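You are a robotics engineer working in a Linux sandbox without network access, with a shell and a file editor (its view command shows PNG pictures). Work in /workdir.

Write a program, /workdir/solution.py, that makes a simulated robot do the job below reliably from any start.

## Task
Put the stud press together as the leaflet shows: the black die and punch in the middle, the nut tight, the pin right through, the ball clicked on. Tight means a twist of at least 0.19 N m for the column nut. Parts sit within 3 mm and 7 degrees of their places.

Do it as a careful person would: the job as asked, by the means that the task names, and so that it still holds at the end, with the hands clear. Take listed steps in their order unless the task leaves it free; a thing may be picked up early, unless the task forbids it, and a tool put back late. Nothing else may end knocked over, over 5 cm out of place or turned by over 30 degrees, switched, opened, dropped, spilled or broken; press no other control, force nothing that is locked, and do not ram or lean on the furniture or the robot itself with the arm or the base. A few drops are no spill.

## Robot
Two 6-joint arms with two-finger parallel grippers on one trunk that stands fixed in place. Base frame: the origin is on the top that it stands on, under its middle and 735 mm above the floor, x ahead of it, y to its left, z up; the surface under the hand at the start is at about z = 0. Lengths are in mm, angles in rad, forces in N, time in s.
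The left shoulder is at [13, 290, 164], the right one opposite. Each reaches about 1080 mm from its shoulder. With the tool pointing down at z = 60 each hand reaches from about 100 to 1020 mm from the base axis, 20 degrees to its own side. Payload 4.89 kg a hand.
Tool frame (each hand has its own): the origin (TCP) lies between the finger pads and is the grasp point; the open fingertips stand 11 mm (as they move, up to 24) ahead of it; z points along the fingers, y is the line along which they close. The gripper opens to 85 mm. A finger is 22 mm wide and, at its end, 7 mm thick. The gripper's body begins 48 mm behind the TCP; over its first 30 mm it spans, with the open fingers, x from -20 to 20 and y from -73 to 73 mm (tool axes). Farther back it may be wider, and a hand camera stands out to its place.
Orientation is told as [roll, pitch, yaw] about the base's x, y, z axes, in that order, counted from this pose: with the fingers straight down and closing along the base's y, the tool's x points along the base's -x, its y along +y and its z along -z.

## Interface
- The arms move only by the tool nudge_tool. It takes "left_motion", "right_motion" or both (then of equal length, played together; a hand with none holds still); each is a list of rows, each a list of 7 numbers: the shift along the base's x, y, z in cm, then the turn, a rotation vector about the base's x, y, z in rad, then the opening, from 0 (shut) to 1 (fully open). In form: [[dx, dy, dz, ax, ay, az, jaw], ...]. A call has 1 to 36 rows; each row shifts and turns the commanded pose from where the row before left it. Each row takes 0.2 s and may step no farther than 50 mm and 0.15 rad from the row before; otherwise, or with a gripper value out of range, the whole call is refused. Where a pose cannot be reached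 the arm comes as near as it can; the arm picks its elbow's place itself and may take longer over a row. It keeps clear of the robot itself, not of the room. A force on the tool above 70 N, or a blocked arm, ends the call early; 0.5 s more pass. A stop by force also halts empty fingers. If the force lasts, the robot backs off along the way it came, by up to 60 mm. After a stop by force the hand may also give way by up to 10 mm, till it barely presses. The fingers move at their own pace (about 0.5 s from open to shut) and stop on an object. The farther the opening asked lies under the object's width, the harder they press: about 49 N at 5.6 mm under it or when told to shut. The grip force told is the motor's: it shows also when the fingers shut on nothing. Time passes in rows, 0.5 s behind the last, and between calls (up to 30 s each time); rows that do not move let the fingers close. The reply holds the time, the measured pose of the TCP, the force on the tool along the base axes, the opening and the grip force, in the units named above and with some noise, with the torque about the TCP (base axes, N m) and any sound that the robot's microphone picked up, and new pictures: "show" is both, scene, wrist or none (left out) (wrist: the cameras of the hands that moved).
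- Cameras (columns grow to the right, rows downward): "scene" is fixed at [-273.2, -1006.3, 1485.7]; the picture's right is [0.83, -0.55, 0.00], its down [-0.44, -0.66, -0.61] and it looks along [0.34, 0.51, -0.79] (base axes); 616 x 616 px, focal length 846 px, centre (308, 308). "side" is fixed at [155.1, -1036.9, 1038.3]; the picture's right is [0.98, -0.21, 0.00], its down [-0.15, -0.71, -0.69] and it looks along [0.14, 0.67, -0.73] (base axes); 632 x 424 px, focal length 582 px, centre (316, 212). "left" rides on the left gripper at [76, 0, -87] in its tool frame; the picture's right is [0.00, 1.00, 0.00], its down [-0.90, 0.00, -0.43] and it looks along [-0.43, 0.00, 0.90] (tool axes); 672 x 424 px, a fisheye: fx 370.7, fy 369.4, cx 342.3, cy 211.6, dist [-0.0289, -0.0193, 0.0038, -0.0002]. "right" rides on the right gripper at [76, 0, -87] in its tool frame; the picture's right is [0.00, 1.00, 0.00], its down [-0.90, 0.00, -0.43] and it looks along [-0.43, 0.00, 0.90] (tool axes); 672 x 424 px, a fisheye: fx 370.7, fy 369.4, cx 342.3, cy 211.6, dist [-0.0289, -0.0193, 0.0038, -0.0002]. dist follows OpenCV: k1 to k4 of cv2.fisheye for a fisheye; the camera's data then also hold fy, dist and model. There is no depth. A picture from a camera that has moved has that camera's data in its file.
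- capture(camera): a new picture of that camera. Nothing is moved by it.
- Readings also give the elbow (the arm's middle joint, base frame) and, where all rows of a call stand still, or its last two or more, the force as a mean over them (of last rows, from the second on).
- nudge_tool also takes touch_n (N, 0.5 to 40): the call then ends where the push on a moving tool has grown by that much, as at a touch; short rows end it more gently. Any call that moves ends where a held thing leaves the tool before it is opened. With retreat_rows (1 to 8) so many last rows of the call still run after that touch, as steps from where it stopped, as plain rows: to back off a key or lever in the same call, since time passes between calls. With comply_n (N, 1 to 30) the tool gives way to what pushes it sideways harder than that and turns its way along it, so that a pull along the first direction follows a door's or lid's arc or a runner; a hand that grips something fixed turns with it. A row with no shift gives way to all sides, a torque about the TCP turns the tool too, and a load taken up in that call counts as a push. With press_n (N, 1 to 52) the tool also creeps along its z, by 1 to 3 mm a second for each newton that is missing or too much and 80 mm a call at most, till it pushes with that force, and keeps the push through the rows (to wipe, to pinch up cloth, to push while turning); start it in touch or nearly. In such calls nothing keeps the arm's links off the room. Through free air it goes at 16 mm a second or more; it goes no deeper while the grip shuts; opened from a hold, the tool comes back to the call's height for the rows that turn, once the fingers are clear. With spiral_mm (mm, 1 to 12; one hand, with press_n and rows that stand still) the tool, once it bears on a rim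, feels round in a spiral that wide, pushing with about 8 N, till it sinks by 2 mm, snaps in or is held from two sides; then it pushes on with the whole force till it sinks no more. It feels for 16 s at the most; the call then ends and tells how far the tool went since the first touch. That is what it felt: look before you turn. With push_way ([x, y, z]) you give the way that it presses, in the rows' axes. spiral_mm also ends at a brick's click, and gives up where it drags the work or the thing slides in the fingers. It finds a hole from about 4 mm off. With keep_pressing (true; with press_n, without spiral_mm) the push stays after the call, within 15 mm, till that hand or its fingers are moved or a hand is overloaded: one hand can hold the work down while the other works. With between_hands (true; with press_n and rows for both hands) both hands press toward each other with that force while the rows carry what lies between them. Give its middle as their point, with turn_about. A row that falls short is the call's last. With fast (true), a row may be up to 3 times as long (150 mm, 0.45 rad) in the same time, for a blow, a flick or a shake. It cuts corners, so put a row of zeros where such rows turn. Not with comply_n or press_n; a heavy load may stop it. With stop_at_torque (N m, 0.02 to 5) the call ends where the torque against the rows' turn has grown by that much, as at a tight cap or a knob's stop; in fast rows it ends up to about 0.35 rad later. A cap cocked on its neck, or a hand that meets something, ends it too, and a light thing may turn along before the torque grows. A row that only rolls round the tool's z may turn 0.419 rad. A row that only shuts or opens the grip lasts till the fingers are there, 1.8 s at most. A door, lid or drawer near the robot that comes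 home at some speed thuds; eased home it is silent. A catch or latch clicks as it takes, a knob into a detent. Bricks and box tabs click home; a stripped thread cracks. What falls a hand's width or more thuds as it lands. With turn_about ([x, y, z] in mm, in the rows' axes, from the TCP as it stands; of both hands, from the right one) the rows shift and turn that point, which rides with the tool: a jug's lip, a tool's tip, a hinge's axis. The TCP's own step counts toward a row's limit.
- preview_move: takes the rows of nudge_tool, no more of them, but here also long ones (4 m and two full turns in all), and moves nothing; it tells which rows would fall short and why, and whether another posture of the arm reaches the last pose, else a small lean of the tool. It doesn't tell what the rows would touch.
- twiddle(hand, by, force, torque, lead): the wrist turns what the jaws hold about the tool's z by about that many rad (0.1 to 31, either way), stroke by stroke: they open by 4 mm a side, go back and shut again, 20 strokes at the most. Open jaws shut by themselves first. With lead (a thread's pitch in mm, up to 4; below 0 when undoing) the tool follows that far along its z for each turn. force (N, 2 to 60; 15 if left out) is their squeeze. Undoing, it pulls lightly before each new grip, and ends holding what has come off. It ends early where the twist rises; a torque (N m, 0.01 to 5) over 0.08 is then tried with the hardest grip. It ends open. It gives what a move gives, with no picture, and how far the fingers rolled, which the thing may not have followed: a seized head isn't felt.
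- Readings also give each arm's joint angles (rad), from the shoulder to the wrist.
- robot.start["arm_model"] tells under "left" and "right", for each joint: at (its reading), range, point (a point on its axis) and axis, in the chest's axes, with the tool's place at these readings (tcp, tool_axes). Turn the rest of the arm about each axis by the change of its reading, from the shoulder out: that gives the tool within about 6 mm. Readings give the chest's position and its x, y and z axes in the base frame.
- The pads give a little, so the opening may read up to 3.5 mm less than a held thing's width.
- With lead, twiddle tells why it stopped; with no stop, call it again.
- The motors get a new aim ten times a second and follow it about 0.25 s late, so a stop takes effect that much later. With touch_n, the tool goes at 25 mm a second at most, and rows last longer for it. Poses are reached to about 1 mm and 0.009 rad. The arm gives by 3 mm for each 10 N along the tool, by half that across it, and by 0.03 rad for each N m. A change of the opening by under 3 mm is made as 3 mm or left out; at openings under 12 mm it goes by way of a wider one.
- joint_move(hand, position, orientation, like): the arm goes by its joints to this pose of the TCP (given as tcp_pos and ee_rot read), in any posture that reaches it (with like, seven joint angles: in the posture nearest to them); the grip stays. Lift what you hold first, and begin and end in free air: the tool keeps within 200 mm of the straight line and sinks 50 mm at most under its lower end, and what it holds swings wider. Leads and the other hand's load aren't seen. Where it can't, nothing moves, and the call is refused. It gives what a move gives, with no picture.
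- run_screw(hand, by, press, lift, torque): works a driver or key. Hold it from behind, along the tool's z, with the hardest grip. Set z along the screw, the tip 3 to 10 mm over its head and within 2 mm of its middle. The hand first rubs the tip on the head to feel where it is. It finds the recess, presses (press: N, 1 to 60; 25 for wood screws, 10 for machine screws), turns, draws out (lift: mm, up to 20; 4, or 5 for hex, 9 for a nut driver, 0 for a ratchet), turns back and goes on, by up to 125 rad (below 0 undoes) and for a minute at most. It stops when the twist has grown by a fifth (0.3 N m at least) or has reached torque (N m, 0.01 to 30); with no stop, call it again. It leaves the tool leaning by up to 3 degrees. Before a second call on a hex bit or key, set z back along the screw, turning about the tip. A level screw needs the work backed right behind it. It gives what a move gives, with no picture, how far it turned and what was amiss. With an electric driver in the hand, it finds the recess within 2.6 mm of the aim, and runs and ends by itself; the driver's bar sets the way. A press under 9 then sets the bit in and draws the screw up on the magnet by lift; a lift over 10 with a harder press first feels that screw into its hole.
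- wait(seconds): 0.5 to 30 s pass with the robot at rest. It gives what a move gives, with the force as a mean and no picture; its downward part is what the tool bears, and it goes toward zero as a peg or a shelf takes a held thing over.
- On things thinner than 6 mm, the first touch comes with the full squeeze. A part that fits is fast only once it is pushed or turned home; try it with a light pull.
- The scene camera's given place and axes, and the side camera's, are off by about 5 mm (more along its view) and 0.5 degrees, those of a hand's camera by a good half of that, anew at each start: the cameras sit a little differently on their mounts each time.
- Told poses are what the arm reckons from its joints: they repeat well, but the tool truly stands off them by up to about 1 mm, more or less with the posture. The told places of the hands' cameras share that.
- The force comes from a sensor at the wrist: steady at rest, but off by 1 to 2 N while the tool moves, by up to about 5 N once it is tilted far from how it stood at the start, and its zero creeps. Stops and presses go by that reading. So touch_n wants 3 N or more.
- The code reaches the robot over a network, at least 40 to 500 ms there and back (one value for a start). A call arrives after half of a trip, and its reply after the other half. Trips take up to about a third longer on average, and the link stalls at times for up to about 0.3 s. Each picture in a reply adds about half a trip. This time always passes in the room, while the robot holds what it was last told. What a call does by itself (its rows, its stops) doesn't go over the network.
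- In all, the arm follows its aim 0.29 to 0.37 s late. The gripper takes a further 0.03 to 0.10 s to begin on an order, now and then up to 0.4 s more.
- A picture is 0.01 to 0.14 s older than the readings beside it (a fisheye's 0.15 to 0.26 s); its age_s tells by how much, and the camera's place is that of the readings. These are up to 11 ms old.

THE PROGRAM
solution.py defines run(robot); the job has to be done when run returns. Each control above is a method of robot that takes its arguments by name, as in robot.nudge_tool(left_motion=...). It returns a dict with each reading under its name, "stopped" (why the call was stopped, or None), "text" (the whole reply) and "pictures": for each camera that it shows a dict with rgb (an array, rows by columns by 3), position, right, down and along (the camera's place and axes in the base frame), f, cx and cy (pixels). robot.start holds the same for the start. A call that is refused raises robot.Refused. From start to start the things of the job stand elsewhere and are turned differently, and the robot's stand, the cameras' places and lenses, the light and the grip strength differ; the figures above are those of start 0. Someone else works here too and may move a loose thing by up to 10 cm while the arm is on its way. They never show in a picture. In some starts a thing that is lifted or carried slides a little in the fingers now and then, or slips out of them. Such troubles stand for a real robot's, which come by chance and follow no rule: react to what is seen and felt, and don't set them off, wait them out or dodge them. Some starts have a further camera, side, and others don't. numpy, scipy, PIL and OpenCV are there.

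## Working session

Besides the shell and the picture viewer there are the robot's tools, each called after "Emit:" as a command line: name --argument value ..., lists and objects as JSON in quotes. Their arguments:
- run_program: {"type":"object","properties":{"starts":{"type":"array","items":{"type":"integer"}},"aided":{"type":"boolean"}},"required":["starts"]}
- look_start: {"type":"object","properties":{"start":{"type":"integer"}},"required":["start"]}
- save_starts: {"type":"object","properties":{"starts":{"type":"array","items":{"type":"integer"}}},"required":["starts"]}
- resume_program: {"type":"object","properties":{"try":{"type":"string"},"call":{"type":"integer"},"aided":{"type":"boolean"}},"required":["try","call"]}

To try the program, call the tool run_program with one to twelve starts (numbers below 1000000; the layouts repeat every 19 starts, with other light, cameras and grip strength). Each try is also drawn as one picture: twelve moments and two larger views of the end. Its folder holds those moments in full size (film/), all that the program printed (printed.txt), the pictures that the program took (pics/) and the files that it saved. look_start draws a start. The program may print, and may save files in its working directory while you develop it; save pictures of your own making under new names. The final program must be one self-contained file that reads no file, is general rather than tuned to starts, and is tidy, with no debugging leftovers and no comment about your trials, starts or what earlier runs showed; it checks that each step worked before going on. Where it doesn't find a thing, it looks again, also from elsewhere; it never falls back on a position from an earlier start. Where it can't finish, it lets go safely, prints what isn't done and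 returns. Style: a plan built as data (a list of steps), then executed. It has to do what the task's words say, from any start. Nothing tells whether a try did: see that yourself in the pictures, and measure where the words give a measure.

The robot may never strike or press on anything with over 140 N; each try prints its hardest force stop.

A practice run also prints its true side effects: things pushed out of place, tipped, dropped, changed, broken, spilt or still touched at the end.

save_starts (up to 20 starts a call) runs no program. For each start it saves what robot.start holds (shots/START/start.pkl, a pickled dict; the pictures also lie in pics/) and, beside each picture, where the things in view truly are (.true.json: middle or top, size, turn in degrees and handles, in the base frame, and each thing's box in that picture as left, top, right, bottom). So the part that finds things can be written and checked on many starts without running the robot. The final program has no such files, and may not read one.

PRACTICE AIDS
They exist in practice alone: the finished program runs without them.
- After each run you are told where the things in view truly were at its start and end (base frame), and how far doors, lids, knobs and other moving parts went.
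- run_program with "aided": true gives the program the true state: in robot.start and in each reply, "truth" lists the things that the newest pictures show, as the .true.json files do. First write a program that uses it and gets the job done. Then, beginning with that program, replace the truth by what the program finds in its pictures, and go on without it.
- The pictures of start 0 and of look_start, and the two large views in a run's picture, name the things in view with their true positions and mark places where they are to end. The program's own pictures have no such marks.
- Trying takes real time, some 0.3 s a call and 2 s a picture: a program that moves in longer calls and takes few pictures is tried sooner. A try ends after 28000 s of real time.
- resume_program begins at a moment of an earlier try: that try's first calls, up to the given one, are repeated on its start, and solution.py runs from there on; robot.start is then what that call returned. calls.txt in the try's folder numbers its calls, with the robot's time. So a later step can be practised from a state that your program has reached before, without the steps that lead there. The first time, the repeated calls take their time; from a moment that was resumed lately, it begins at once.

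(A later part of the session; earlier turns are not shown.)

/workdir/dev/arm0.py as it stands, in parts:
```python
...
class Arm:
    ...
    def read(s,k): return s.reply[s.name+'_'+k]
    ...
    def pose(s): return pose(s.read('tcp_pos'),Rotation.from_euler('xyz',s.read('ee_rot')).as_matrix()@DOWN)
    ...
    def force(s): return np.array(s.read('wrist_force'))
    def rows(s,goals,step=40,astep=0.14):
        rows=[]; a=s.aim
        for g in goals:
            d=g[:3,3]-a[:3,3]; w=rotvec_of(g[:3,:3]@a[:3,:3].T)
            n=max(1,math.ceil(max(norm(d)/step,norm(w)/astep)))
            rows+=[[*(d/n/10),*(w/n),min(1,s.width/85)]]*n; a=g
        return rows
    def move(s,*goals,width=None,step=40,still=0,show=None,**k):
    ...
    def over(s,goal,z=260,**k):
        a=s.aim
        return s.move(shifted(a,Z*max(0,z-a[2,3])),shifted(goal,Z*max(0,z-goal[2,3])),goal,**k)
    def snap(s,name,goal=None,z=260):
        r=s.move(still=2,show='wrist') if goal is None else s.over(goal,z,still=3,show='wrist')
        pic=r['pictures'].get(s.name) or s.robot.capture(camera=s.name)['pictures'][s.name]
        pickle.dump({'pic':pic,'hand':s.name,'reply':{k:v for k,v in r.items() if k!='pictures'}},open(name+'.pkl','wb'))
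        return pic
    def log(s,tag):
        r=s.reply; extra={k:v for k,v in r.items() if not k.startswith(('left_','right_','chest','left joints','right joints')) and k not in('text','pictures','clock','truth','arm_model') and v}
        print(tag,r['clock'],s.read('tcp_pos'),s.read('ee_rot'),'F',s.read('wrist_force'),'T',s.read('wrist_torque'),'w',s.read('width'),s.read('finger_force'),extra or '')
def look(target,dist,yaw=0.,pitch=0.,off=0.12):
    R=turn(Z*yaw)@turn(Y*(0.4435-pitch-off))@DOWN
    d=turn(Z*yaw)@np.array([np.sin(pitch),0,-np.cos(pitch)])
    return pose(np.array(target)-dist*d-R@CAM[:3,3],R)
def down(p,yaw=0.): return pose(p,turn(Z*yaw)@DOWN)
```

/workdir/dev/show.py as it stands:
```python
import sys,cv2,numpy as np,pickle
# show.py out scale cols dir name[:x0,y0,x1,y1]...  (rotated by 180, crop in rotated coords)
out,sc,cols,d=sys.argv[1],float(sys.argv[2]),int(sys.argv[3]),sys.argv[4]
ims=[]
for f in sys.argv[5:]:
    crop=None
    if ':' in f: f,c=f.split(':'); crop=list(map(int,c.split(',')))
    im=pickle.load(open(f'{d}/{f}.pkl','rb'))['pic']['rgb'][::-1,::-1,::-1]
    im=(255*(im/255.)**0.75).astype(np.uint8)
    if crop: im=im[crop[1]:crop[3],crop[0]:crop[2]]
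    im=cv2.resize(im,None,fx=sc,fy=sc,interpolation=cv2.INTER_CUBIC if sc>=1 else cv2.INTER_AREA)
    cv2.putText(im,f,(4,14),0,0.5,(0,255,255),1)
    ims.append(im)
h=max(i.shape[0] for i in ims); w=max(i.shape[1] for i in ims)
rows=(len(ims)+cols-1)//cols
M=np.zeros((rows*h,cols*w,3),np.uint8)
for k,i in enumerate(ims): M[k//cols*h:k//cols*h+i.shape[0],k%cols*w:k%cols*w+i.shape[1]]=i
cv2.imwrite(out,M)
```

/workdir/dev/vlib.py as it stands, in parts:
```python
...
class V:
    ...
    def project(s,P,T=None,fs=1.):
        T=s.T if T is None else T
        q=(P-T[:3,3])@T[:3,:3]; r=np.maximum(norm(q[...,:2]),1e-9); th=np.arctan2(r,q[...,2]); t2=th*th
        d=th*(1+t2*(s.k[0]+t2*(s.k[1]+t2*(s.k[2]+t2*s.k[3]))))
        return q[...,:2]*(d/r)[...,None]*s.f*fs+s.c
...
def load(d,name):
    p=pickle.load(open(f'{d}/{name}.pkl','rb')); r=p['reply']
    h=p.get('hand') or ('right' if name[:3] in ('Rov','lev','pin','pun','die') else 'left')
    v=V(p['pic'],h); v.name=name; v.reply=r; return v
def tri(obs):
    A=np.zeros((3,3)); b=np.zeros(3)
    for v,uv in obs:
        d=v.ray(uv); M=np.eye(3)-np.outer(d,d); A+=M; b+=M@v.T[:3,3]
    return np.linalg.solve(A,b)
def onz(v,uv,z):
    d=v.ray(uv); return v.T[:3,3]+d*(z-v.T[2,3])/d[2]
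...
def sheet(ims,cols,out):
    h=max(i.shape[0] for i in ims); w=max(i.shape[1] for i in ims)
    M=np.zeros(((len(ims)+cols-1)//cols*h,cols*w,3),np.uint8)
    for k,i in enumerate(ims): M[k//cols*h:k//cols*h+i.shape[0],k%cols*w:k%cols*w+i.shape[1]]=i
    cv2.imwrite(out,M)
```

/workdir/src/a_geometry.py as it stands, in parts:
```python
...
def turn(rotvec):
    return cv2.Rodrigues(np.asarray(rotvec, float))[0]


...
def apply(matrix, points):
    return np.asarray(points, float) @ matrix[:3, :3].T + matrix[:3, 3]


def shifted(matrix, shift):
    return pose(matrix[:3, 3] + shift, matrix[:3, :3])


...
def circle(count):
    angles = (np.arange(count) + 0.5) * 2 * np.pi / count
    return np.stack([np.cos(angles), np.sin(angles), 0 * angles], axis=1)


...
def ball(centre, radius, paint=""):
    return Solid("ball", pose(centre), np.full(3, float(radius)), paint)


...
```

View /workdir/tmp/a.png

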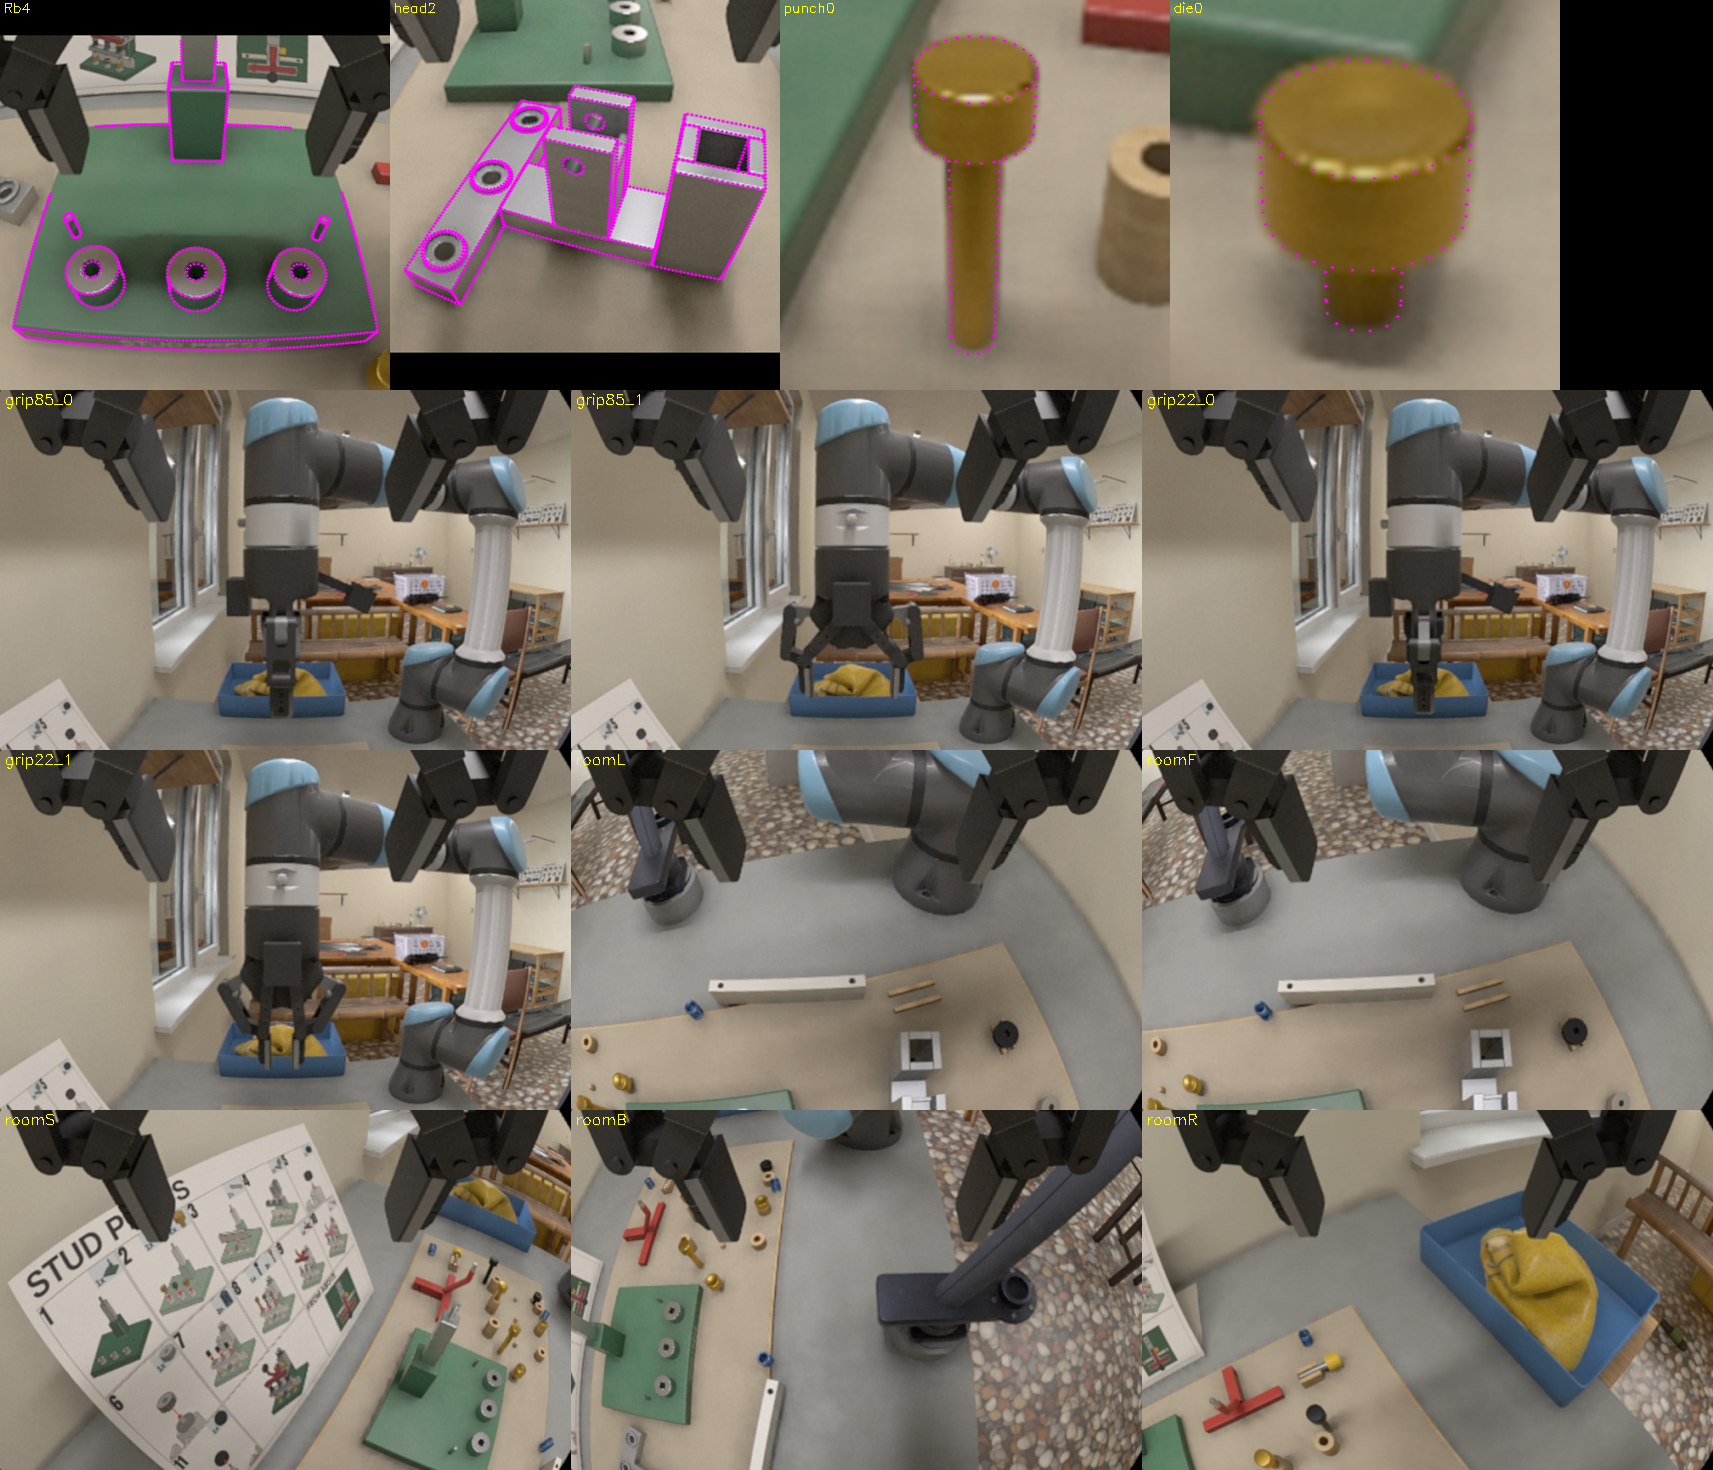

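```bash
cd /workdir/dev; cat > t5.py <<'E'
from models0 import *
np.set_printoptions(precision=1,suppress=True,linewidth=150)
D='/workdir/runs/007_start1'
dims,objs,m,vo=pickle.load(open('fit3.pkl','rb'))
def ld(n,d=D):
    v=load(d,n); v.T=v.told@pose(m[v.hand][:3],turn(m[v.hand][3:])); return v
def rect(v,o,ex,ey,w,h,s,step=10):
    gx,gy=np.meshgrid(np.arange(w*s)/s,np.arange(h*s)/s)
    uv=v.project(np.array(o)+gx[...,None]*ex+gy[...,None]*ey).astype(np.float32)
    im=cv2.remap((255*(v.rgb[...,::-1]/255.)**0.6).astype(np.uint8),uv[...,0],uv[...,1],cv2.INTER_CUBIC)
    for k in range(0,max(w,h),step):
        for j in range(0,max(w,h),step): cv2.circle(im,(int(k*s),int(j*s)),1,(0,0,255) if k%(5*step)==0 or j%(5*step)==0 else (0,255,255),-1)
    return im
ims=[rect(ld(n),[500,-100+dy,500],-X,-Z,200,240,2.2) for n,dy in (('grip85_1',10),('grip22_1',10))]+[rect(ld('grip22_0'),[500,-100,500],-X,-Z,200,240,2.2)]
sheet(ims,3,'/workdir/tmp/a.png')
org={'roomL':(571,750),'roomF':(1142,750),'roomS':(0,1110),'roomB':(571,1110),'roomR':(1142,1110)}
def px(n,x,y): return ld(n),(671-(x-org[n][0])/.85,423-(y-org[n][1])/.85)
P0=np.array([345,40,0])
print('board NL',onz(*px('roomL',1001,944),11)-P0,'NR',onz(*px('roomB',793,1141),11)-P0,'FR',onz(*px('roomR',1351,1306),11)-P0)
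print('rails',[onz(*px('roomL',*p),18)-P0 for p in [(888,992),(934,983),(892,1008),(941,998)]])
print('table FR',onz(*px('roomR',1393,1194),0)-P0,'near edge',onz(*px('roomB',975,1400),0),onz(*px('roomB',930,1130),0))
print('bin',[onz(*px('roomR',*p),0)-P0 for p in [(1422,1257),(1563,1405)]], tri([px('roomR',1421,1226),px('roomS',432,1202)])-P0,tri([px('roomR',1565,1379),px('roomS',530,1233)])-P0)
print('pole',tri([px('roomB',878,1276),px('roomL',666,893)]),tri([px('roomB',880,1322),px('roomL',630,882)]),onz(*px('roomB',920,1358),0),onz(*px('roomL',672,923),0))
print('leaflet bottom',onz(*px('roomS',373,1290),0)-P0,onz(*px('roomS',222,1462),0)-P0)
v0=load('/workdir/runs/003_start0','v000'); 
def p0(x,y): return v0,(671-x/2,423-y/2)
Q=np.array([345,-60,0])
print('leaf bottom',onz(*p0(1102,803),0)-Q,onz(*p0(280,836),0)-Q)
v=ld('roomS'); 
for a,b in (((8,1283),(175,198)),((305,1124),(1185,197))):
    uv=px('roomS',*a)[1]; v.T=shifted(ld('roomS').T,Q-P0); print('top',tri([(v,uv),p0(*b)])-Q)
v=ld('Lover','/workdir/runs/004_start1')
for p in [(30,300),(35,150),(168,110),(163,290),(330,94)]: print(onz(v,(671-p[0],423-p[1]),0 if p[0]<100 else 11)-P0)
v=ld('Rover','/workdir/runs/004_start1')
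for p in [(946,343),(1018,345),(1089,343)]: print('peg',onz(v,(671-(p[0]-672),423-p[1]),20)-P0)
v=ld('pin0','/workdir/runs/004_start1')
for p in [(126,683),(279,686),(126,712),(126,760),(277,791)]: print('cradle',onz(v,(671-(p[0]/2+190),423-((p[1]-440)/2+150)),29)-P0)
v=ld('washer','/workdir/runs/004_start1')
for p in [(220,1648),(250,1648),(308,1648),(340,1648),(228,1444)]: print('wrail',onz(v,(671-(p[0]/2+190),423-((p[1]-1320)/2+150)),19)-P0)
E
python3 t5.py
```

```text
board NL [-137.1  414.2   11. ] NR [-140.8 -410.6   11. ] FR [ 185.2 -417.4   11. ]
rails [array([-111.9,  230. ,   18. ]), array([-107.6,  287.3,   18. ]), array([-91.8, 227.8,  18. ]), array([-86.7, 287.7,  18. ])]
table FR [ 438.6 -635.2    0. ] near edge [-59.4 107.6  -0. ] [ -76.7 -421.5    0. ]
bin [array([ 225.3, -571. ,    0. ]), array([-109.3, -570.8,    0. ])] [ 210.7 -559.8   53.4] [ -90.1 -555.3   64.8]
pole [69.2 -0.1 91.2] [ 81.2  14.  124.5] [12.  44.5  0. ] [46.9 -2.   0. ]
leaflet bottom [ 232.7 -170.     0. ] [265.  202.1   0. ]
leaf bottom [ 226.7 -171.9    0. ] [217.  250.9   0. ]
top [366.3 253.9 266. ]
top [ 382.2 -172.1  261.4]
[-36.2 630.3   0. ]
[153.9 636.6   0. ]
[178.1 424.7  11. ]
[ -1.6 417.8  11. ]
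[187.4 259.8  11. ]
peg [ -48.9 -170.2   20. ]
peg [ -49.2 -234.2   20. ]
peg [ -49.2 -298.6   20. ]
cradle [ 115.1 -304.3   29. ]
cradle [ 115.1 -333.7   29. ]
cradle [ 109.4 -304.4   29. ]
cradle [  99.9 -304.3   29. ]
cradle [  94.7 -333.6   29. ]
wrail [-35.8 355.   19. ]
wrail [-35.7 349.7  19. ]
wrail [-35.7 339.6  19. ]
wrail [-35.7 334.   19. ]
wrail [  3.6 354.7  19. ]
```

View /workdir/tmp/a.png

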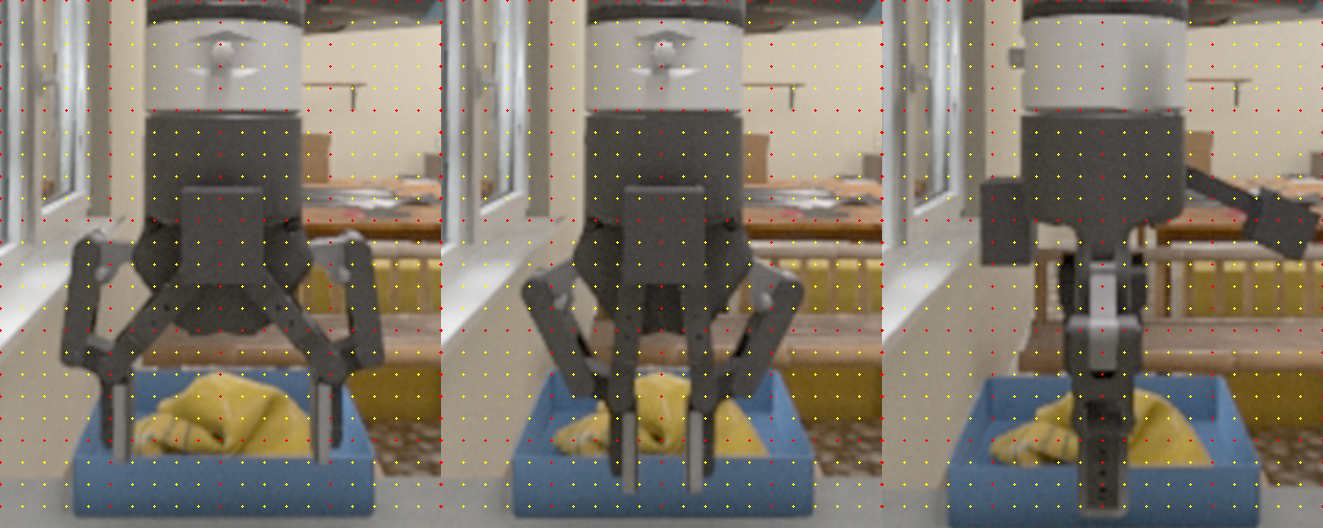

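```bash
cd /workdir
cat > solution.py <<'E'
import sys; sys.path.insert(0,'/workdir/dev')
from arm0 import *
P=np.array([345,40.,0])
def run(robot):
    L,R=Arm(robot,'left'),Arm(robot,'right')
    L.over(down([400,420,330]))
    def pick(A,p,yaw,w,grip=0,z=200):
        A.over(down([p[0],p[1],p[2]+40],yaw),z,width=w); A.move(down(p,yaw),touch_n=8); A.log(' at')
        A.move(width=grip,still=3); A.log(' grip'); A.move(shifted(A.aim,Z*40),step=15,still=3); A.log(' lift')
    def put(A,p,yaw,w,depth,z=200,name=None,touch=6,press=12):
        A.over(down([p[0],p[1],p[2]+depth+6],yaw),z,still=2); A.log(' over')
        if name: A.snap(name)
        A.move(down([p[0],p[1],p[2]-4],yaw),touch_n=touch,step=3); A.log(' down(goal %.1f)'%p[2])
        if A.pose[2,3]>p[2]+2.5:
            A.move(still=2,press_n=press,spiral_mm=4); A.log(' spiral'); print('   ',A.reply['text'].split('\n')[0][:300])
        A.move(width=w,still=2); A.log(' open'); A.move(shifted(A.aim,Z*50))
    R.over(down([250,-40,100]),width=0); R.move(down([260,-10,60]));R.move(down([260,-10,20]),touch_n=4,step=3); R.log('board touch w0'); R.move(still=3); R.log(' rest'); R.move(down([260,-10,60]))
    for i,(p,k,dx) in enumerate([((291,-60,11),1,0),((241,-283,11),0,0.8),((235,-195,13),-1,2)]):
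        print('die',i); pick(R,[p[0],p[1],p[2]+15+24],0,36); put(R,P+[dx,52*k,30.3+15+24],0,34,14,name='die%d'%i)
    R.snap('dies',look(P+[0,0,45],170,0,0.7))
    R.over(down([400,-400,330]),width=85)
    print('fence'); y=np.radians(-10.6); pick(L,[208,159,11+33.5-14+24],y-np.pi/2,32); put(L,P+[33,0,27.5+33.5-14+24],-np.pi/2,26,17,name='fence')
    L.snap('fenced',look(P+[20,0,45],200,0,0.7))
    print('head'); H=pose((428.5,227.8,11),turn(Z*np.radians(162.74)))
    pick(L,apply(H,[58,0,72.5-26+23]),np.radians(162.74),56,z=260); 
    L.over(down([400,230,300],np.radians(80)),300); L.over(down([400,230,300],0),300)
    put(L,P+[58,0,87.2+72.5-26+23],0,50,88,z=300,name='head')
    L.snap('headed',look(P+[50,0,120],220,0,0.7))
    print('washer'); pick(L,[329.5,385,19-1+23.5],0,48); put(L,P+[112.7,0,156.7-1+23.5+1.5],0,46,19,z=260,name='washer')
    print('nut'); pick(L,[441.5,404,11+2+23.5],0,46)
    L.over(down(P+[112.7,0,175+5+2+23.5]),260); L.snap('nut')
    L.move(down(P+[112.7,0,160+2+23.5]),touch_n=4,step=3); L.log('nut touch')
    for i in range(3):
        L.reply=robot.twiddle(hand='left',by=31,torque=0.3,lead=1.25); L.aim=L.pose; L.log('twiddle'); print(L.reply['text'][:400])
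        L.width=L.read('width')
        if 'twist' in L.reply['text']: break
    L.move(shifted(L.aim,Z*50),width=60)
    L.snap('nutted',look(P+[112,0,160],150,0,0.9))
E
```

```text
(no output)
```

Emit:
run_program --starts '[1]'

```text
start 1: the program ran to its end; ended at 376 s after 80 calls; force stops 0; side effects: none; picture: runs/008_start1/film.png
truly, at the start (base frame, mm): edge fence middle [208.0, 159.0, 28.0], turned 79.0 degrees; press head middle [373.0, 245.0, 48.0], turned 73.0 degrees; thick washer middle [330.0, 385.0, 23.0], turned -90.0 degrees; stud die middle [235.0, -195.0, 26.0], turned -90.0 degrees; return spring middle [208.0, 46.0, 23.0], turned 169.0 degrees; stud punch middle [355.0, -195.0, 43.0], turned -90.0 degrees; eyelet die middle [241.0, -283.0, 24.0], turned 61.0 degrees; return spring middle [220.0, -240.0, 23.0], turned 12.0 degrees; eyelet punch middle [375.0, -270.0, 43.0], turned -19.0 degrees; stud die middle [291.0, -60.0, 24.0], turned 3.0 degrees; return spring middle [505.0, -297.0, 23.0], turned 52.0 degrees; stud punch middle [328.0, -97.0, 43.0], turned 96.0 degrees; press lever middle [467.0, -170.0, 58.0], turned -90.0 degrees; pivot pin middle [449.0, -294.0, 27.0], turned 24.0 degrees; column nut middle [442.0, 404.0, 19.0], turned -166.0 degrees; handle ball middle [507.0, 363.0, 26.0], turned -166.0 degrees
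truly, at the end (base frame, mm): edge fence middle [378.0, 41.0, 46.0], turned 90.0 degrees; press head middle [404.0, 40.0, 123.0], turned -90.0 degrees; thick washer middle [459.0, 40.0, 159.0], turned -90.0 degrees; stud die middle [345.0, -12.0, 44.0], turned -90.0 degrees; return spring middle [208.0, 46.0, 23.0], turned 169.0 degrees; stud punch middle [355.0, -195.0, 43.0], turned -90.0 degrees; eyelet die middle [241.0, -283.0, 24.0], turned 61.0 degrees; return spring middle [220.0, -240.0, 23.0], turned 12.0 degrees; eyelet punch middle [375.0, -270.0, 43.0], turned -19.0 degrees; stud die middle [345.0, 92.0, 44.0], turned 3.0 degrees; return spring middle [505.0, -297.0, 23.0], turned 52.0 degrees; stud punch middle [328.0, -97.0, 43.0], turned 96.0 degrees; press lever middle [467.0, -170.0, 58.0], turned -90.0 degrees; pivot pin middle [449.0, -294.0, 27.0], turned 6.0 degrees; column nut middle [458.0, 40.0, 170.0], turned 64.0 degrees; handle ball middle [507.0, 363.0, 26.0], turned -166.0 degrees
46.1 0.1 
nut
 at 193.8 [441.6, 403.5, 36.9] [-0.002, 0.0, -0.002] F [0.2, 0.1, 0.2] T [-0.04, 0.03, 0.02] w 46.1 0.0 
 grip 195.7 [441.7, 403.5, 37.0] [0.0, 0.0, -0.002] F [0.7, 0.2, 0.1] T [-0.02, 0.03, 0.01] w 30.1 38.2 
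 lift 197.9 [441.6, 403.5, 76.4] [-0.002, 0.0, -0.002] F [0.5, 0.3, -1.0] T [-0.06, 0.07, 0.0] w 30.1 37.3 
nut touch 205.8 [457.4, 40.1, 196.4] [0.0, 0.0, -0.002] F [0.3, 0.0, 1.0] T [-0.03, 0.0, 0.04] w 30.1 38.0 {'stopped': "stopped in row 5 (left hand): the force on the tool changed by as much as was asked; the commanded pose now lies on the row's line, as far along as the tool got", 'stopped in row 5 (left hand)': "the force on the tool changed by as much as was asked; the commanded pose now lies on the row's line, as far along as the tool got"}
twiddle 271.6 [457.7, 39.9, 192.2] [-0.003, -0.005, -3.135] F [0.4, 0.3, 0.5] T [-0.05, 0.06, 0.02] w 44.8 0.0 {'fingers rolled': 18.85, 'strokes': 7}
clock: 271.6
left_tcp_pos: [457.7, 39.9, 192.2]
left_ee_rot: [-0.003, -0.005, -3.135]
left_wrist_force: [0.4, 0.3, 0.5]
left_mean force: [0.29, -0.01, 0.59]
left_wrist_torque: [-0.05, 0.06, 0.02]
left_width: 44.8
left_finger_force: 0.0
left_joint angles: [0.517, 0.171, 0.0, 1.787, 1.953, 1.573, -2.618]
left_elbow: [119.0, 378.0, 583.0]
right_tcp_pos: [400.4, -400.6, 330.1]
right_ee_rot: [0.003, 0.
twiddle 334.3 [457.4, 39.9, 188.5] [-0.005, 0.01, -3.14] F [0.2, 0.4, 0.2] T [-0.07, 0.03, 0.02] w 44.8 0.1 {'fingers rolled': 15.708, 'strokes': 6}
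clock: 334.3
left_tcp_pos: [457.4, 39.9, 188.5]
left_ee_rot: [-0.005, 0.01, -3.14]
left_wrist_force: [0.2, 0.4, 0.2]
left_mean force: [0.24, 0.19, 0.45]
left_wrist_torque: [-0.07, 0.03, 0.02]
left_width: 44.8
left_finger_force: 0.1
left_joint angles: [0.522, 0.169, 0.0, 1.803, 1.977, 1.581, -2.62]
left_elbow: [119.0, 378.0, 583.0]
right_tcp_pos: [400.4, -400.6, 330.1]
right_ee_rot: [0.003, 0.002, 
twiddle 370.5 [457.3, 40.1, 188.1] [0.016, 0.007, -1.244] F [0.4, 0.2, -0.2] T [-0.06, 0.06, 0.02] w 44.8 0.0 {'stopped': 'the twist at the wrist rose to the torque asked for', 'fingers rolled': 4.869, 'strokes': 4}
clock: 370.5
left_tcp_pos: [457.3, 40.1, 188.1]
left_ee_rot: [0.016, 0.007, -1.244]
left_wrist_force: [0.4, 0.2, -0.2]
left_mean force: [0.6, 0.34, -0.12]
left_wrist_torque: [-0.06, 0.06, 0.02]
left_width: 44.8
left_finger_force: 0.0
left_joint angles: [0.525, 0.171, 0.0, 1.801, 1.977, 1.588, -0.721]
left_elbow: [119.0, 378.0, 583.0]
right_tcp_pos: [400.4, -400.6, 330.1]
right_ee_rot: [0.003, 0.00
```

```bash
cd /workdir; cat runs/008_start1/printed.txt | sed 's/ T \[[^]]*\]//; s/, /,/g' | cut -c1-330 | head -64
```

```text
board touch w0 11.5 [260.5,-9.8,35.6] [0.004,0.0,-0.004] F [-0.4,-0.3,0.3] w 0.0 28.4 {'stopped': "stopped in row 11 (right hand): the force on the tool changed by as much as was asked; the commanded pose now lies on the row's line,as far along as the tool got",'stopped in row 11 (right hand)': "the force on the tool changed by 
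 rest 13.2 [260.5,-9.8,35.6] [0.004,0.0,-0.004] F [-0.7,-0.3,0.1] w 0.0 28.5 
die 0
 at 19.6 [290.9,-60.0,50.1] [-0.003,0.002,0.004] F [-0.1,-0.1,-0.2] w 36.0 0.1 
 grip 21.6 [290.9,-60.0,50.3] [-0.003,0.002,0.004] F [-0.2,0.4,0.5] w 22.1 37.6 
 lift 23.7 [290.6,-60.2,90.0] [-0.003,0.002,0.004] F [-0.2,-0.1,-1.4] w 22.1 38.1 
 over 27.2 [345.0,92.2,88.5] [-0.003,0.002,0.004] F [-0.3,0.4,-0.7] w 22.1 37.5 
 down(goal 69.3) 31.6 [344.9,92.3,70.3] [-0.003,0.002,0.004] F [-0.8,0.3,0.5] w 22.1 37.2 {'stopped': "stopped in row 8 (right hand): the force on the tool changed by as much as was asked; the commanded pose now lies on the row's line,as far along as the tool got",'stopped in row 8 (right hand)': "the force on the tool changed b
 open 33.3 [344.9,92.3,70.2] [-0.003,0.002,0.004] F [-1.0,0.0,-0.5] w 34.4 0.1 
die 1
 at 40.0 [240.7,-282.9,75.9] [-0.002,-0.002,0.004] F [-0.6,0.0,0.2] w 34.4 0.0 {'right hand out of reach,approached as far as the arm can': "row 1 (row 1: the arm would meet the robot's body; short by 26.0 mm and 0.0 rad)"}
 grip 42.0 [240.7,-282.9,75.9] [-0.002,-0.002,0.004] F [-0.6,0.0,-0.3] w 0.0 30.7 
 lift 44.1 [240.7,-282.9,116.3] [-0.002,-0.002,0.004] F [-1.1,-0.6,-0.6] w 0.0 30.2 
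 over 48.4 [346.0,40.3,89.7] [-0.003,-0.002,-0.005] F [-0.6,0.2,-0.6] w 0.0 30.9 
 down(goal 69.3) 53.0 [346.2,40.4,69.9] [-0.003,-0.002,-0.005] F [-0.3,0.2,0.4] w 0.0 30.6 {'stopped': "stopped in row 9 (right hand): the force on the tool changed by as much as was asked; the commanded pose now lies on the row's line,as far along as the tool got",'stopped in row 9 (right hand)': "the force on the tool changed 
 open 54.7 [346.2,40.4,69.8] [-0.003,-0.002,-0.005] F [-0.6,0.0,-0.8] w 33.9 0.0 
die 2
 at 62.1 [235.1,-195.1,51.7] [0.0,0.0,0.003] F [-0.1,-0.1,-0.1] w 36.8 0.0 
 grip 64.2 [235.2,-195.1,51.8] [0.002,0.0,0.003] F [-0.4,-0.2,0.2] w 22.1 38.3 
 lift 66.3 [235.3,-195.1,91.3] [0.002,0.0,0.003] F [-0.4,-0.1,-0.6] w 22.1 37.7 
 over 70.1 [346.5,-11.9,89.1] [0.002,0.0,0.003] F [-0.3,-0.2,-0.4] w 22.1 37.8 
 down(goal 69.3) 73.4 [346.7,-11.7,84.0] [0.002,0.0,0.003] F [-0.7,0.4,0.6] w 22.1 37.5 {'stopped': "stopped in row 4 (right hand): the force on the tool changed by as much as was asked; the commanded pose now lies on the row's line,as far along as the tool got",'stopped in row 4 (right hand)': "the force on the tool changed by 
 spiral 78.0 [345.3,-11.8,70.1] [0.0,0.0,0.003] F [-0.9,-0.5,0.0] w 22.1 38.0 {'stopped': 'stopped in row 3 (right hand): it sank and bears again,or is held from two sides; the commanded pose is now the measured one','the right tool went since the first touch': [-1.3,0.1,-14.0],'stopped in row 3 (right hand)': 'it sank and bears
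    clock: 78.0
 open 79.8 [345.3,-11.7,70.1] [0.0,0.0,0.003] F [-0.8,-0.3,-0.5] w 34.4 0.0 
fence
 at 96.6 [207.8,158.6,54.3] [-0.004,-0.001,-1.756] F [0.0,0.0,0.4] w 32.3 0.0 
 grip 98.5 [207.8,158.6,54.4] [-0.004,-0.003,-1.756] F [-0.1,0.9,0.3] w 14.1 37.2 
 lift 100.7 [207.6,158.5,93.9] [-0.004,-0.001,-1.756] F [0.2,-0.1,-1.3] w 14.1 37.9 
 over 104.4 [378.4,40.2,94.3] [0.0,0.0,-1.569] F [0.1,-0.4,-0.7] w 14.1 37.9 
 down(goal 71.0) 109.0 [378.1,39.7,72.7] [0.0,0.002,-1.569] F [0.4,0.1,-1.2] w 14.1 37.7 {'stopped': "stopped in row 10 (left hand): the force on the tool changed by as much as was asked; the commanded pose now lies on the row's line,as far along as the tool got",'stopped in row 10 (left hand)': "the force on the tool changed by
 open 110.7 [378.1,39.7,72.5] [0.0,0.0,-1.569] F [0.3,-0.1,-0.1] w 25.9 0.0 
head
 at 126.6 [372.0,245.1,80.3] [-0.003,-0.003,2.839] F [0.6,-0.3,0.2] w 56.0 0.0 
 grip 128.5 [371.5,245.1,80.4] [-0.002,-0.003,2.839] F [1.7,0.7,0.4] w 37.1 37.7 
 lift 130.7 [372.6,245.5,120.3] [-0.002,-0.005,2.839] F [0.0,-0.5,-6.4] w 37.1 38.2 
 over 141.2 [402.9,39.6,250.3] [-0.002,-0.002,-0.005] F [0.1,0.3,-5.6] w 37.1 37.4 
 down(goal 156.7) 148.6 [403.5,39.9,184.1] [-0.002,-0.009,-0.004] F [1.2,0.4,-5.5] w 37.1 37.9 {'stopped': "stopped in row 24 (left hand): the force on the tool changed by as much as was asked; the commanded pose now lies on the row's line,as far along as the tool got",'stopped in row 24 (left hand)': "the force on the tool chan
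 spiral 158.4 [405.3,42.2,155.2] [0.003,0.002,-0.044] F [-0.7,1.1,-1.2] w 37.1 37.9 {'stopped': 'stopped in row 3 (left hand): it sank and bears again,or is held from two sides; the commanded pose is now the measured one','the left tool went since the first touch': [1.2,2.2,0.4],'stopped in row 3 (left hand)': 'it sank and bears
    clock: 158.4
 open 160.2 [405.3,42.1,155.2] [0.002,0.004,-0.042] F [0.4,0.6,0.2] w 49.6 0.0 
washer
 at 170.5 [329.8,384.9,41.6] [0.0,0.003,-0.002] F [0.6,0.8,-0.1] w 49.6 0.2 
 grip 172.4 [329.7,384.9,41.7] [0.0,0.003,-0.002] F [0.7,0.0,0.1] w 33.9 37.8 
 lift 174.5 [329.7,384.6,81.4] [0.0,0.003,-0.002] F [0.4,0.4,-1.0] w 33.9 37.9 
 over 179.3 [457.8,39.7,205.6] [0.0,0.003,-0.002] F [0.3,0.0,0.1] w 33.9 37.9 
 down(goal 180.7) 184.3 [458.1,39.8,179.4] [0.005,0.0,-0.002] F [0.0,-0.2,1.5] w 33.9 38.5 {'stopped': "stopped in row 10 (left hand): the force on the tool changed by as much as was asked; the commanded pose now lies on the row's line,as far along as the tool got",'stopped in row 10 (left hand)': "the force on the tool changed 
 open 186.0 [458.1,39.8,179.4] [0.005,0.0,-0.002] F [0.5,0.1,0.0] w 46.1 0.1 
nut
 at 193.8 [441.6,403.5,36.9] [-0.002,0.0,-0.002] F [0.2,0.1,0.2] w 46.1 0.0 
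 grip 195.7 [441.7,403.5,37.0] [0.0,0.0,-0.002] F [0.7,0.2,0.1] w 30.1 38.2 
 lift 197.9 [441.6,403.5,76.4] [-0.002,0.0,-0.002] F [0.5,0.3,-1.0] w 30.1 37.3 
nut touch 205.8 [457.4,40.1,196.4] [0.0,0.0,-0.002] F [0.3,0.0,1.0] w 30.1 38.0 {'stopped': "stopped in row 5 (left hand): the force on the tool changed by as much as was asked; the commanded pose now lies on the row's line,as far along as the tool got",'stopped in row 5 (left hand)': "the force on the tool changed by as much as
twiddle 271.6 [457.7,39.9,192.2] [-0.003,-0.005,-3.135] F [0.4,0.3,0.5] w 44.8 0.0 {'fingers rolled': 18.85,'strokes': 7}
clock: 271.6
left_tcp_pos: [457.7,39.9,192.2]
left_ee_rot: [-0.003,-0.005,-3.135]
left_wrist_force: [0.4,0.3,0.5]
left_mean force: [0.29,-0.01,0.59]
left_wrist_torque: [-0.05,0.06,0.02]
left_width: 44.8
left_finger_force: 0.0
left_joint angles: [0.517,0.171,0.0,1.787,1.953,1.573,-2.618]
left_elbow: [119.0,378.0,583.0]
```

```bash
cd /workdir; python3 - <<'E'
s=open('dev/arm0.py').read()
i=s.index('    def log(s,tag):'); j=s.index('def look(')
s=s[:i]+'''    def log(s,tag):
        r=s.reply; extra=[f'{k[:30]}={str(v)[:70]}' for k,v in r.items() if not k.startswith(('left_','right_','chest','left joints','right joints','stopped in')) and k not in('text','pictures','clock','truth','arm_model') and v]
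        t=' '.join(map(str,[tag,s.read('tcp_pos'),s.read('ee_rot'),'F',s.read('wrist_force'),'w',s.read('width'),s.read('finger_force'),*extra])).replace(', ',',').replace('the force on the tool changed by as much','TOUCH').replace('stopped=stopped in ','')
        open('log.txt','a').write(t+'\\n')
'''+s[j:]
open('dev/arm0.py','w').write(s)
E
cat > solution.py <<'E'
import sys; sys.path.insert(0,'/workdir/dev')
from arm0 import *
P=np.array([345,40.,0])
def run(robot):
    L,R=Arm(robot,'left'),Arm(robot,'right')
    L.over(down([400,420,330]),width=85)
    def pick(A,p,yaw,w,grip=0,z=280):
        A.over(down([p[0],p[1],p[2]+40],yaw),z,width=w); A.move(down(p,yaw),touch_n=8); A.log('at')
        A.move(width=grip,still=3); A.move(shifted(A.aim,Z*60),step=15,still=3); A.log(' lift')
    def put(A,p,yaw,w,depth,z=280,name=None,touch=5,press=10):
        A.over(down([p[0],p[1],p[2]+depth+6],yaw),z,still=2)
        if name: A.snap(name)
        A.move(down([p[0],p[1],p[2]-4],yaw),touch_n=touch,step=3); A.log(' down(goal %.1f)'%p[2])
        if A.pose[2,3]>p[2]+2.5:
            A.move(still=2,press_n=press,spiral_mm=4); A.log(' spiral')
        A.move(width=w,still=2); A.log(' open'); A.move(shifted(A.aim,Z*50))
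    for i,(p,k,dx,yaw,g) in enumerate([((207.8,46),1,0,0,0),((505,-297),0,1.0,0,14),((220,-240),-1,0,1.57,0)]):
        pick(R,[p[0],p[1],11+9+24],yaw,28,g); put(R,P+[dx,52*k,101.5+9+24],0,26,4,name='spring%d'%i)
    R.snap('springs',look(P+[0,0,110],150,0,0.7))
    for i,(p,k,dx) in enumerate([((328,-97),1,0),((375,-270),0,1.0),((355,-195),-1,2)]):
        pick(R,[p[0],p[1],11+52+24],0,32); put(R,P+[dx,52*k,74+52+24],0,30,52,name='punch%d'%i)
    R.snap('punches',look(P+[0,0,110],170,0,0.8))
    pick(R,[449.3+25,-169.7,11+3+24],0,34); put(R,P+[25,0,138.5+3+24],0,28,22,name='lever')
    R.snap('levered',look(P+[50,-10,150],170,1.57,0.8),z=300)
    pick(R,[449.6,-305.5-12,27-6+24],1.57,34)
    R.over(down(P+[56,-18.3-12-46,148-6+24],1.57),300); R.snap('pin')
    R.move(down(P+[56,-18.3-12+3,148-6+24],1.57),touch_n=6,step=3); R.log('pin push goal %.1f'%(40-30.3))
    R.move(still=2,press_n=15,spiral_mm=3,push_way=[0,1,0]); R.log('pin spiral')
    R.move(width=32,still=2); R.move(shifted(R.aim,Z*40-Y*10))
    R.snap('pinned',look(P+[50,0,150],170,0,0.0),z=300)
    R.over(down([400,-400,330]),300,width=85)
    pick(L,[506.5,363,11+13.4-8+23.5],0,46)
    L.over(down(P+[-24.3,0,231+4+13.4-8+23.5]),300); L.snap('ball')
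    L.move(down(P+[-24.3,0,210+13.4-8+23.5]),touch_n=4,step=3); L.log('ball touch')
    for i in range(12):
        L.move(shifted(L.aim,-Z*2),still=2); L.aim=L.aim; L.log(' push')
        if L.force[2]>40: break
    L.move(width=46,still=2); L.move(shifted(L.aim,Z*50))
    L.snap('done0',look(P+[30,0,170],220,-1.57,0.9),z=330); L.snap('done1',look(P+[30,0,150],240,0,0.9),z=330)
E
```

```text
(no output)
```

Emit:
resume_program --try "008_start1" --call 80

```text
start 1: the program ran to its end; ended at 685 s after 107 calls; force stops 0; side effects: none; picture: runs/009_start1/film.png
truly, at the start (base frame, mm): edge fence middle [208.0, 159.0, 28.0], turned 79.0 degrees; press head middle [373.0, 245.0, 48.0], turned 73.0 degrees; thick washer middle [330.0, 385.0, 23.0], turned -90.0 degrees; stud die middle [235.0, -195.0, 26.0], turned -90.0 degrees; return spring middle [208.0, 46.0, 23.0], turned 169.0 degrees; stud punch middle [355.0, -195.0, 43.0], turned -90.0 degrees; eyelet die middle [241.0, -283.0, 24.0], turned 61.0 degrees; return spring middle [220.0, -240.0, 23.0], turned 12.0 degrees; eyelet punch middle [375.0, -270.0, 43.0], turned -19.0 degrees; stud die middle [291.0, -60.0, 24.0], turned 3.0 degrees; return spring middle [505.0, -297.0, 23.0], turned 52.0 degrees; stud punch middle [328.0, -97.0, 43.0], turned 96.0 degrees; press lever middle [467.0, -170.0, 58.0], turned -90.0 degrees; pivot pin middle [449.0, -294.0, 27.0], turned 24.0 degrees; column nut middle [442.0, 404.0, 19.0], turned -166.0 degrees; handle ball middle [507.0, 363.0, 26.0], turned -166.0 degrees
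truly, at the end (base frame, mm): edge fence middle [378.0, 41.0, 46.0], turned 90.0 degrees; press head middle [404.0, 41.0, 123.0], turned -90.0 degrees; thick washer middle [459.0, 40.0, 159.0], turned -90.0 degrees; stud die middle [345.0, -12.0, 44.0], turned -90.0 degrees; return spring middle [345.0, 93.0, 114.0], turned 162.0 degrees; stud punch middle [345.0, -11.0, 106.0], turned -90.0 degrees; eyelet die middle [241.0, -283.0, 24.0], turned 61.0 degrees; return spring middle [346.0, -11.0, 114.0], turned -67.0 degrees; eyelet punch middle [346.0, 41.0, 106.0], turned -17.0 degrees; stud die middle [345.0, 92.0, 44.0], turned 3.0 degrees; return spring middle [346.0, 41.0, 114.0], turned 53.0 degrees; stud punch middle [346.0, 93.0, 106.0], turned 97.0 degrees; press lever middle [364.0, 39.0, 185.0], turned -89.0 degrees; pivot pin middle [402.0, 33.0, 147.0], turned 8.0 degrees; column nut middle [458.0, 40.0, 170.0], turned 64.0 degrees; handle ball middle [322.0, 39.0, 233.0], turned -160.0 degrees
!! short None [ 0.2 -0.4  5.6]
!! short None [ 0.  -0.7  5.9]
!! short None [ -0.4   1.3 -11.7]
```

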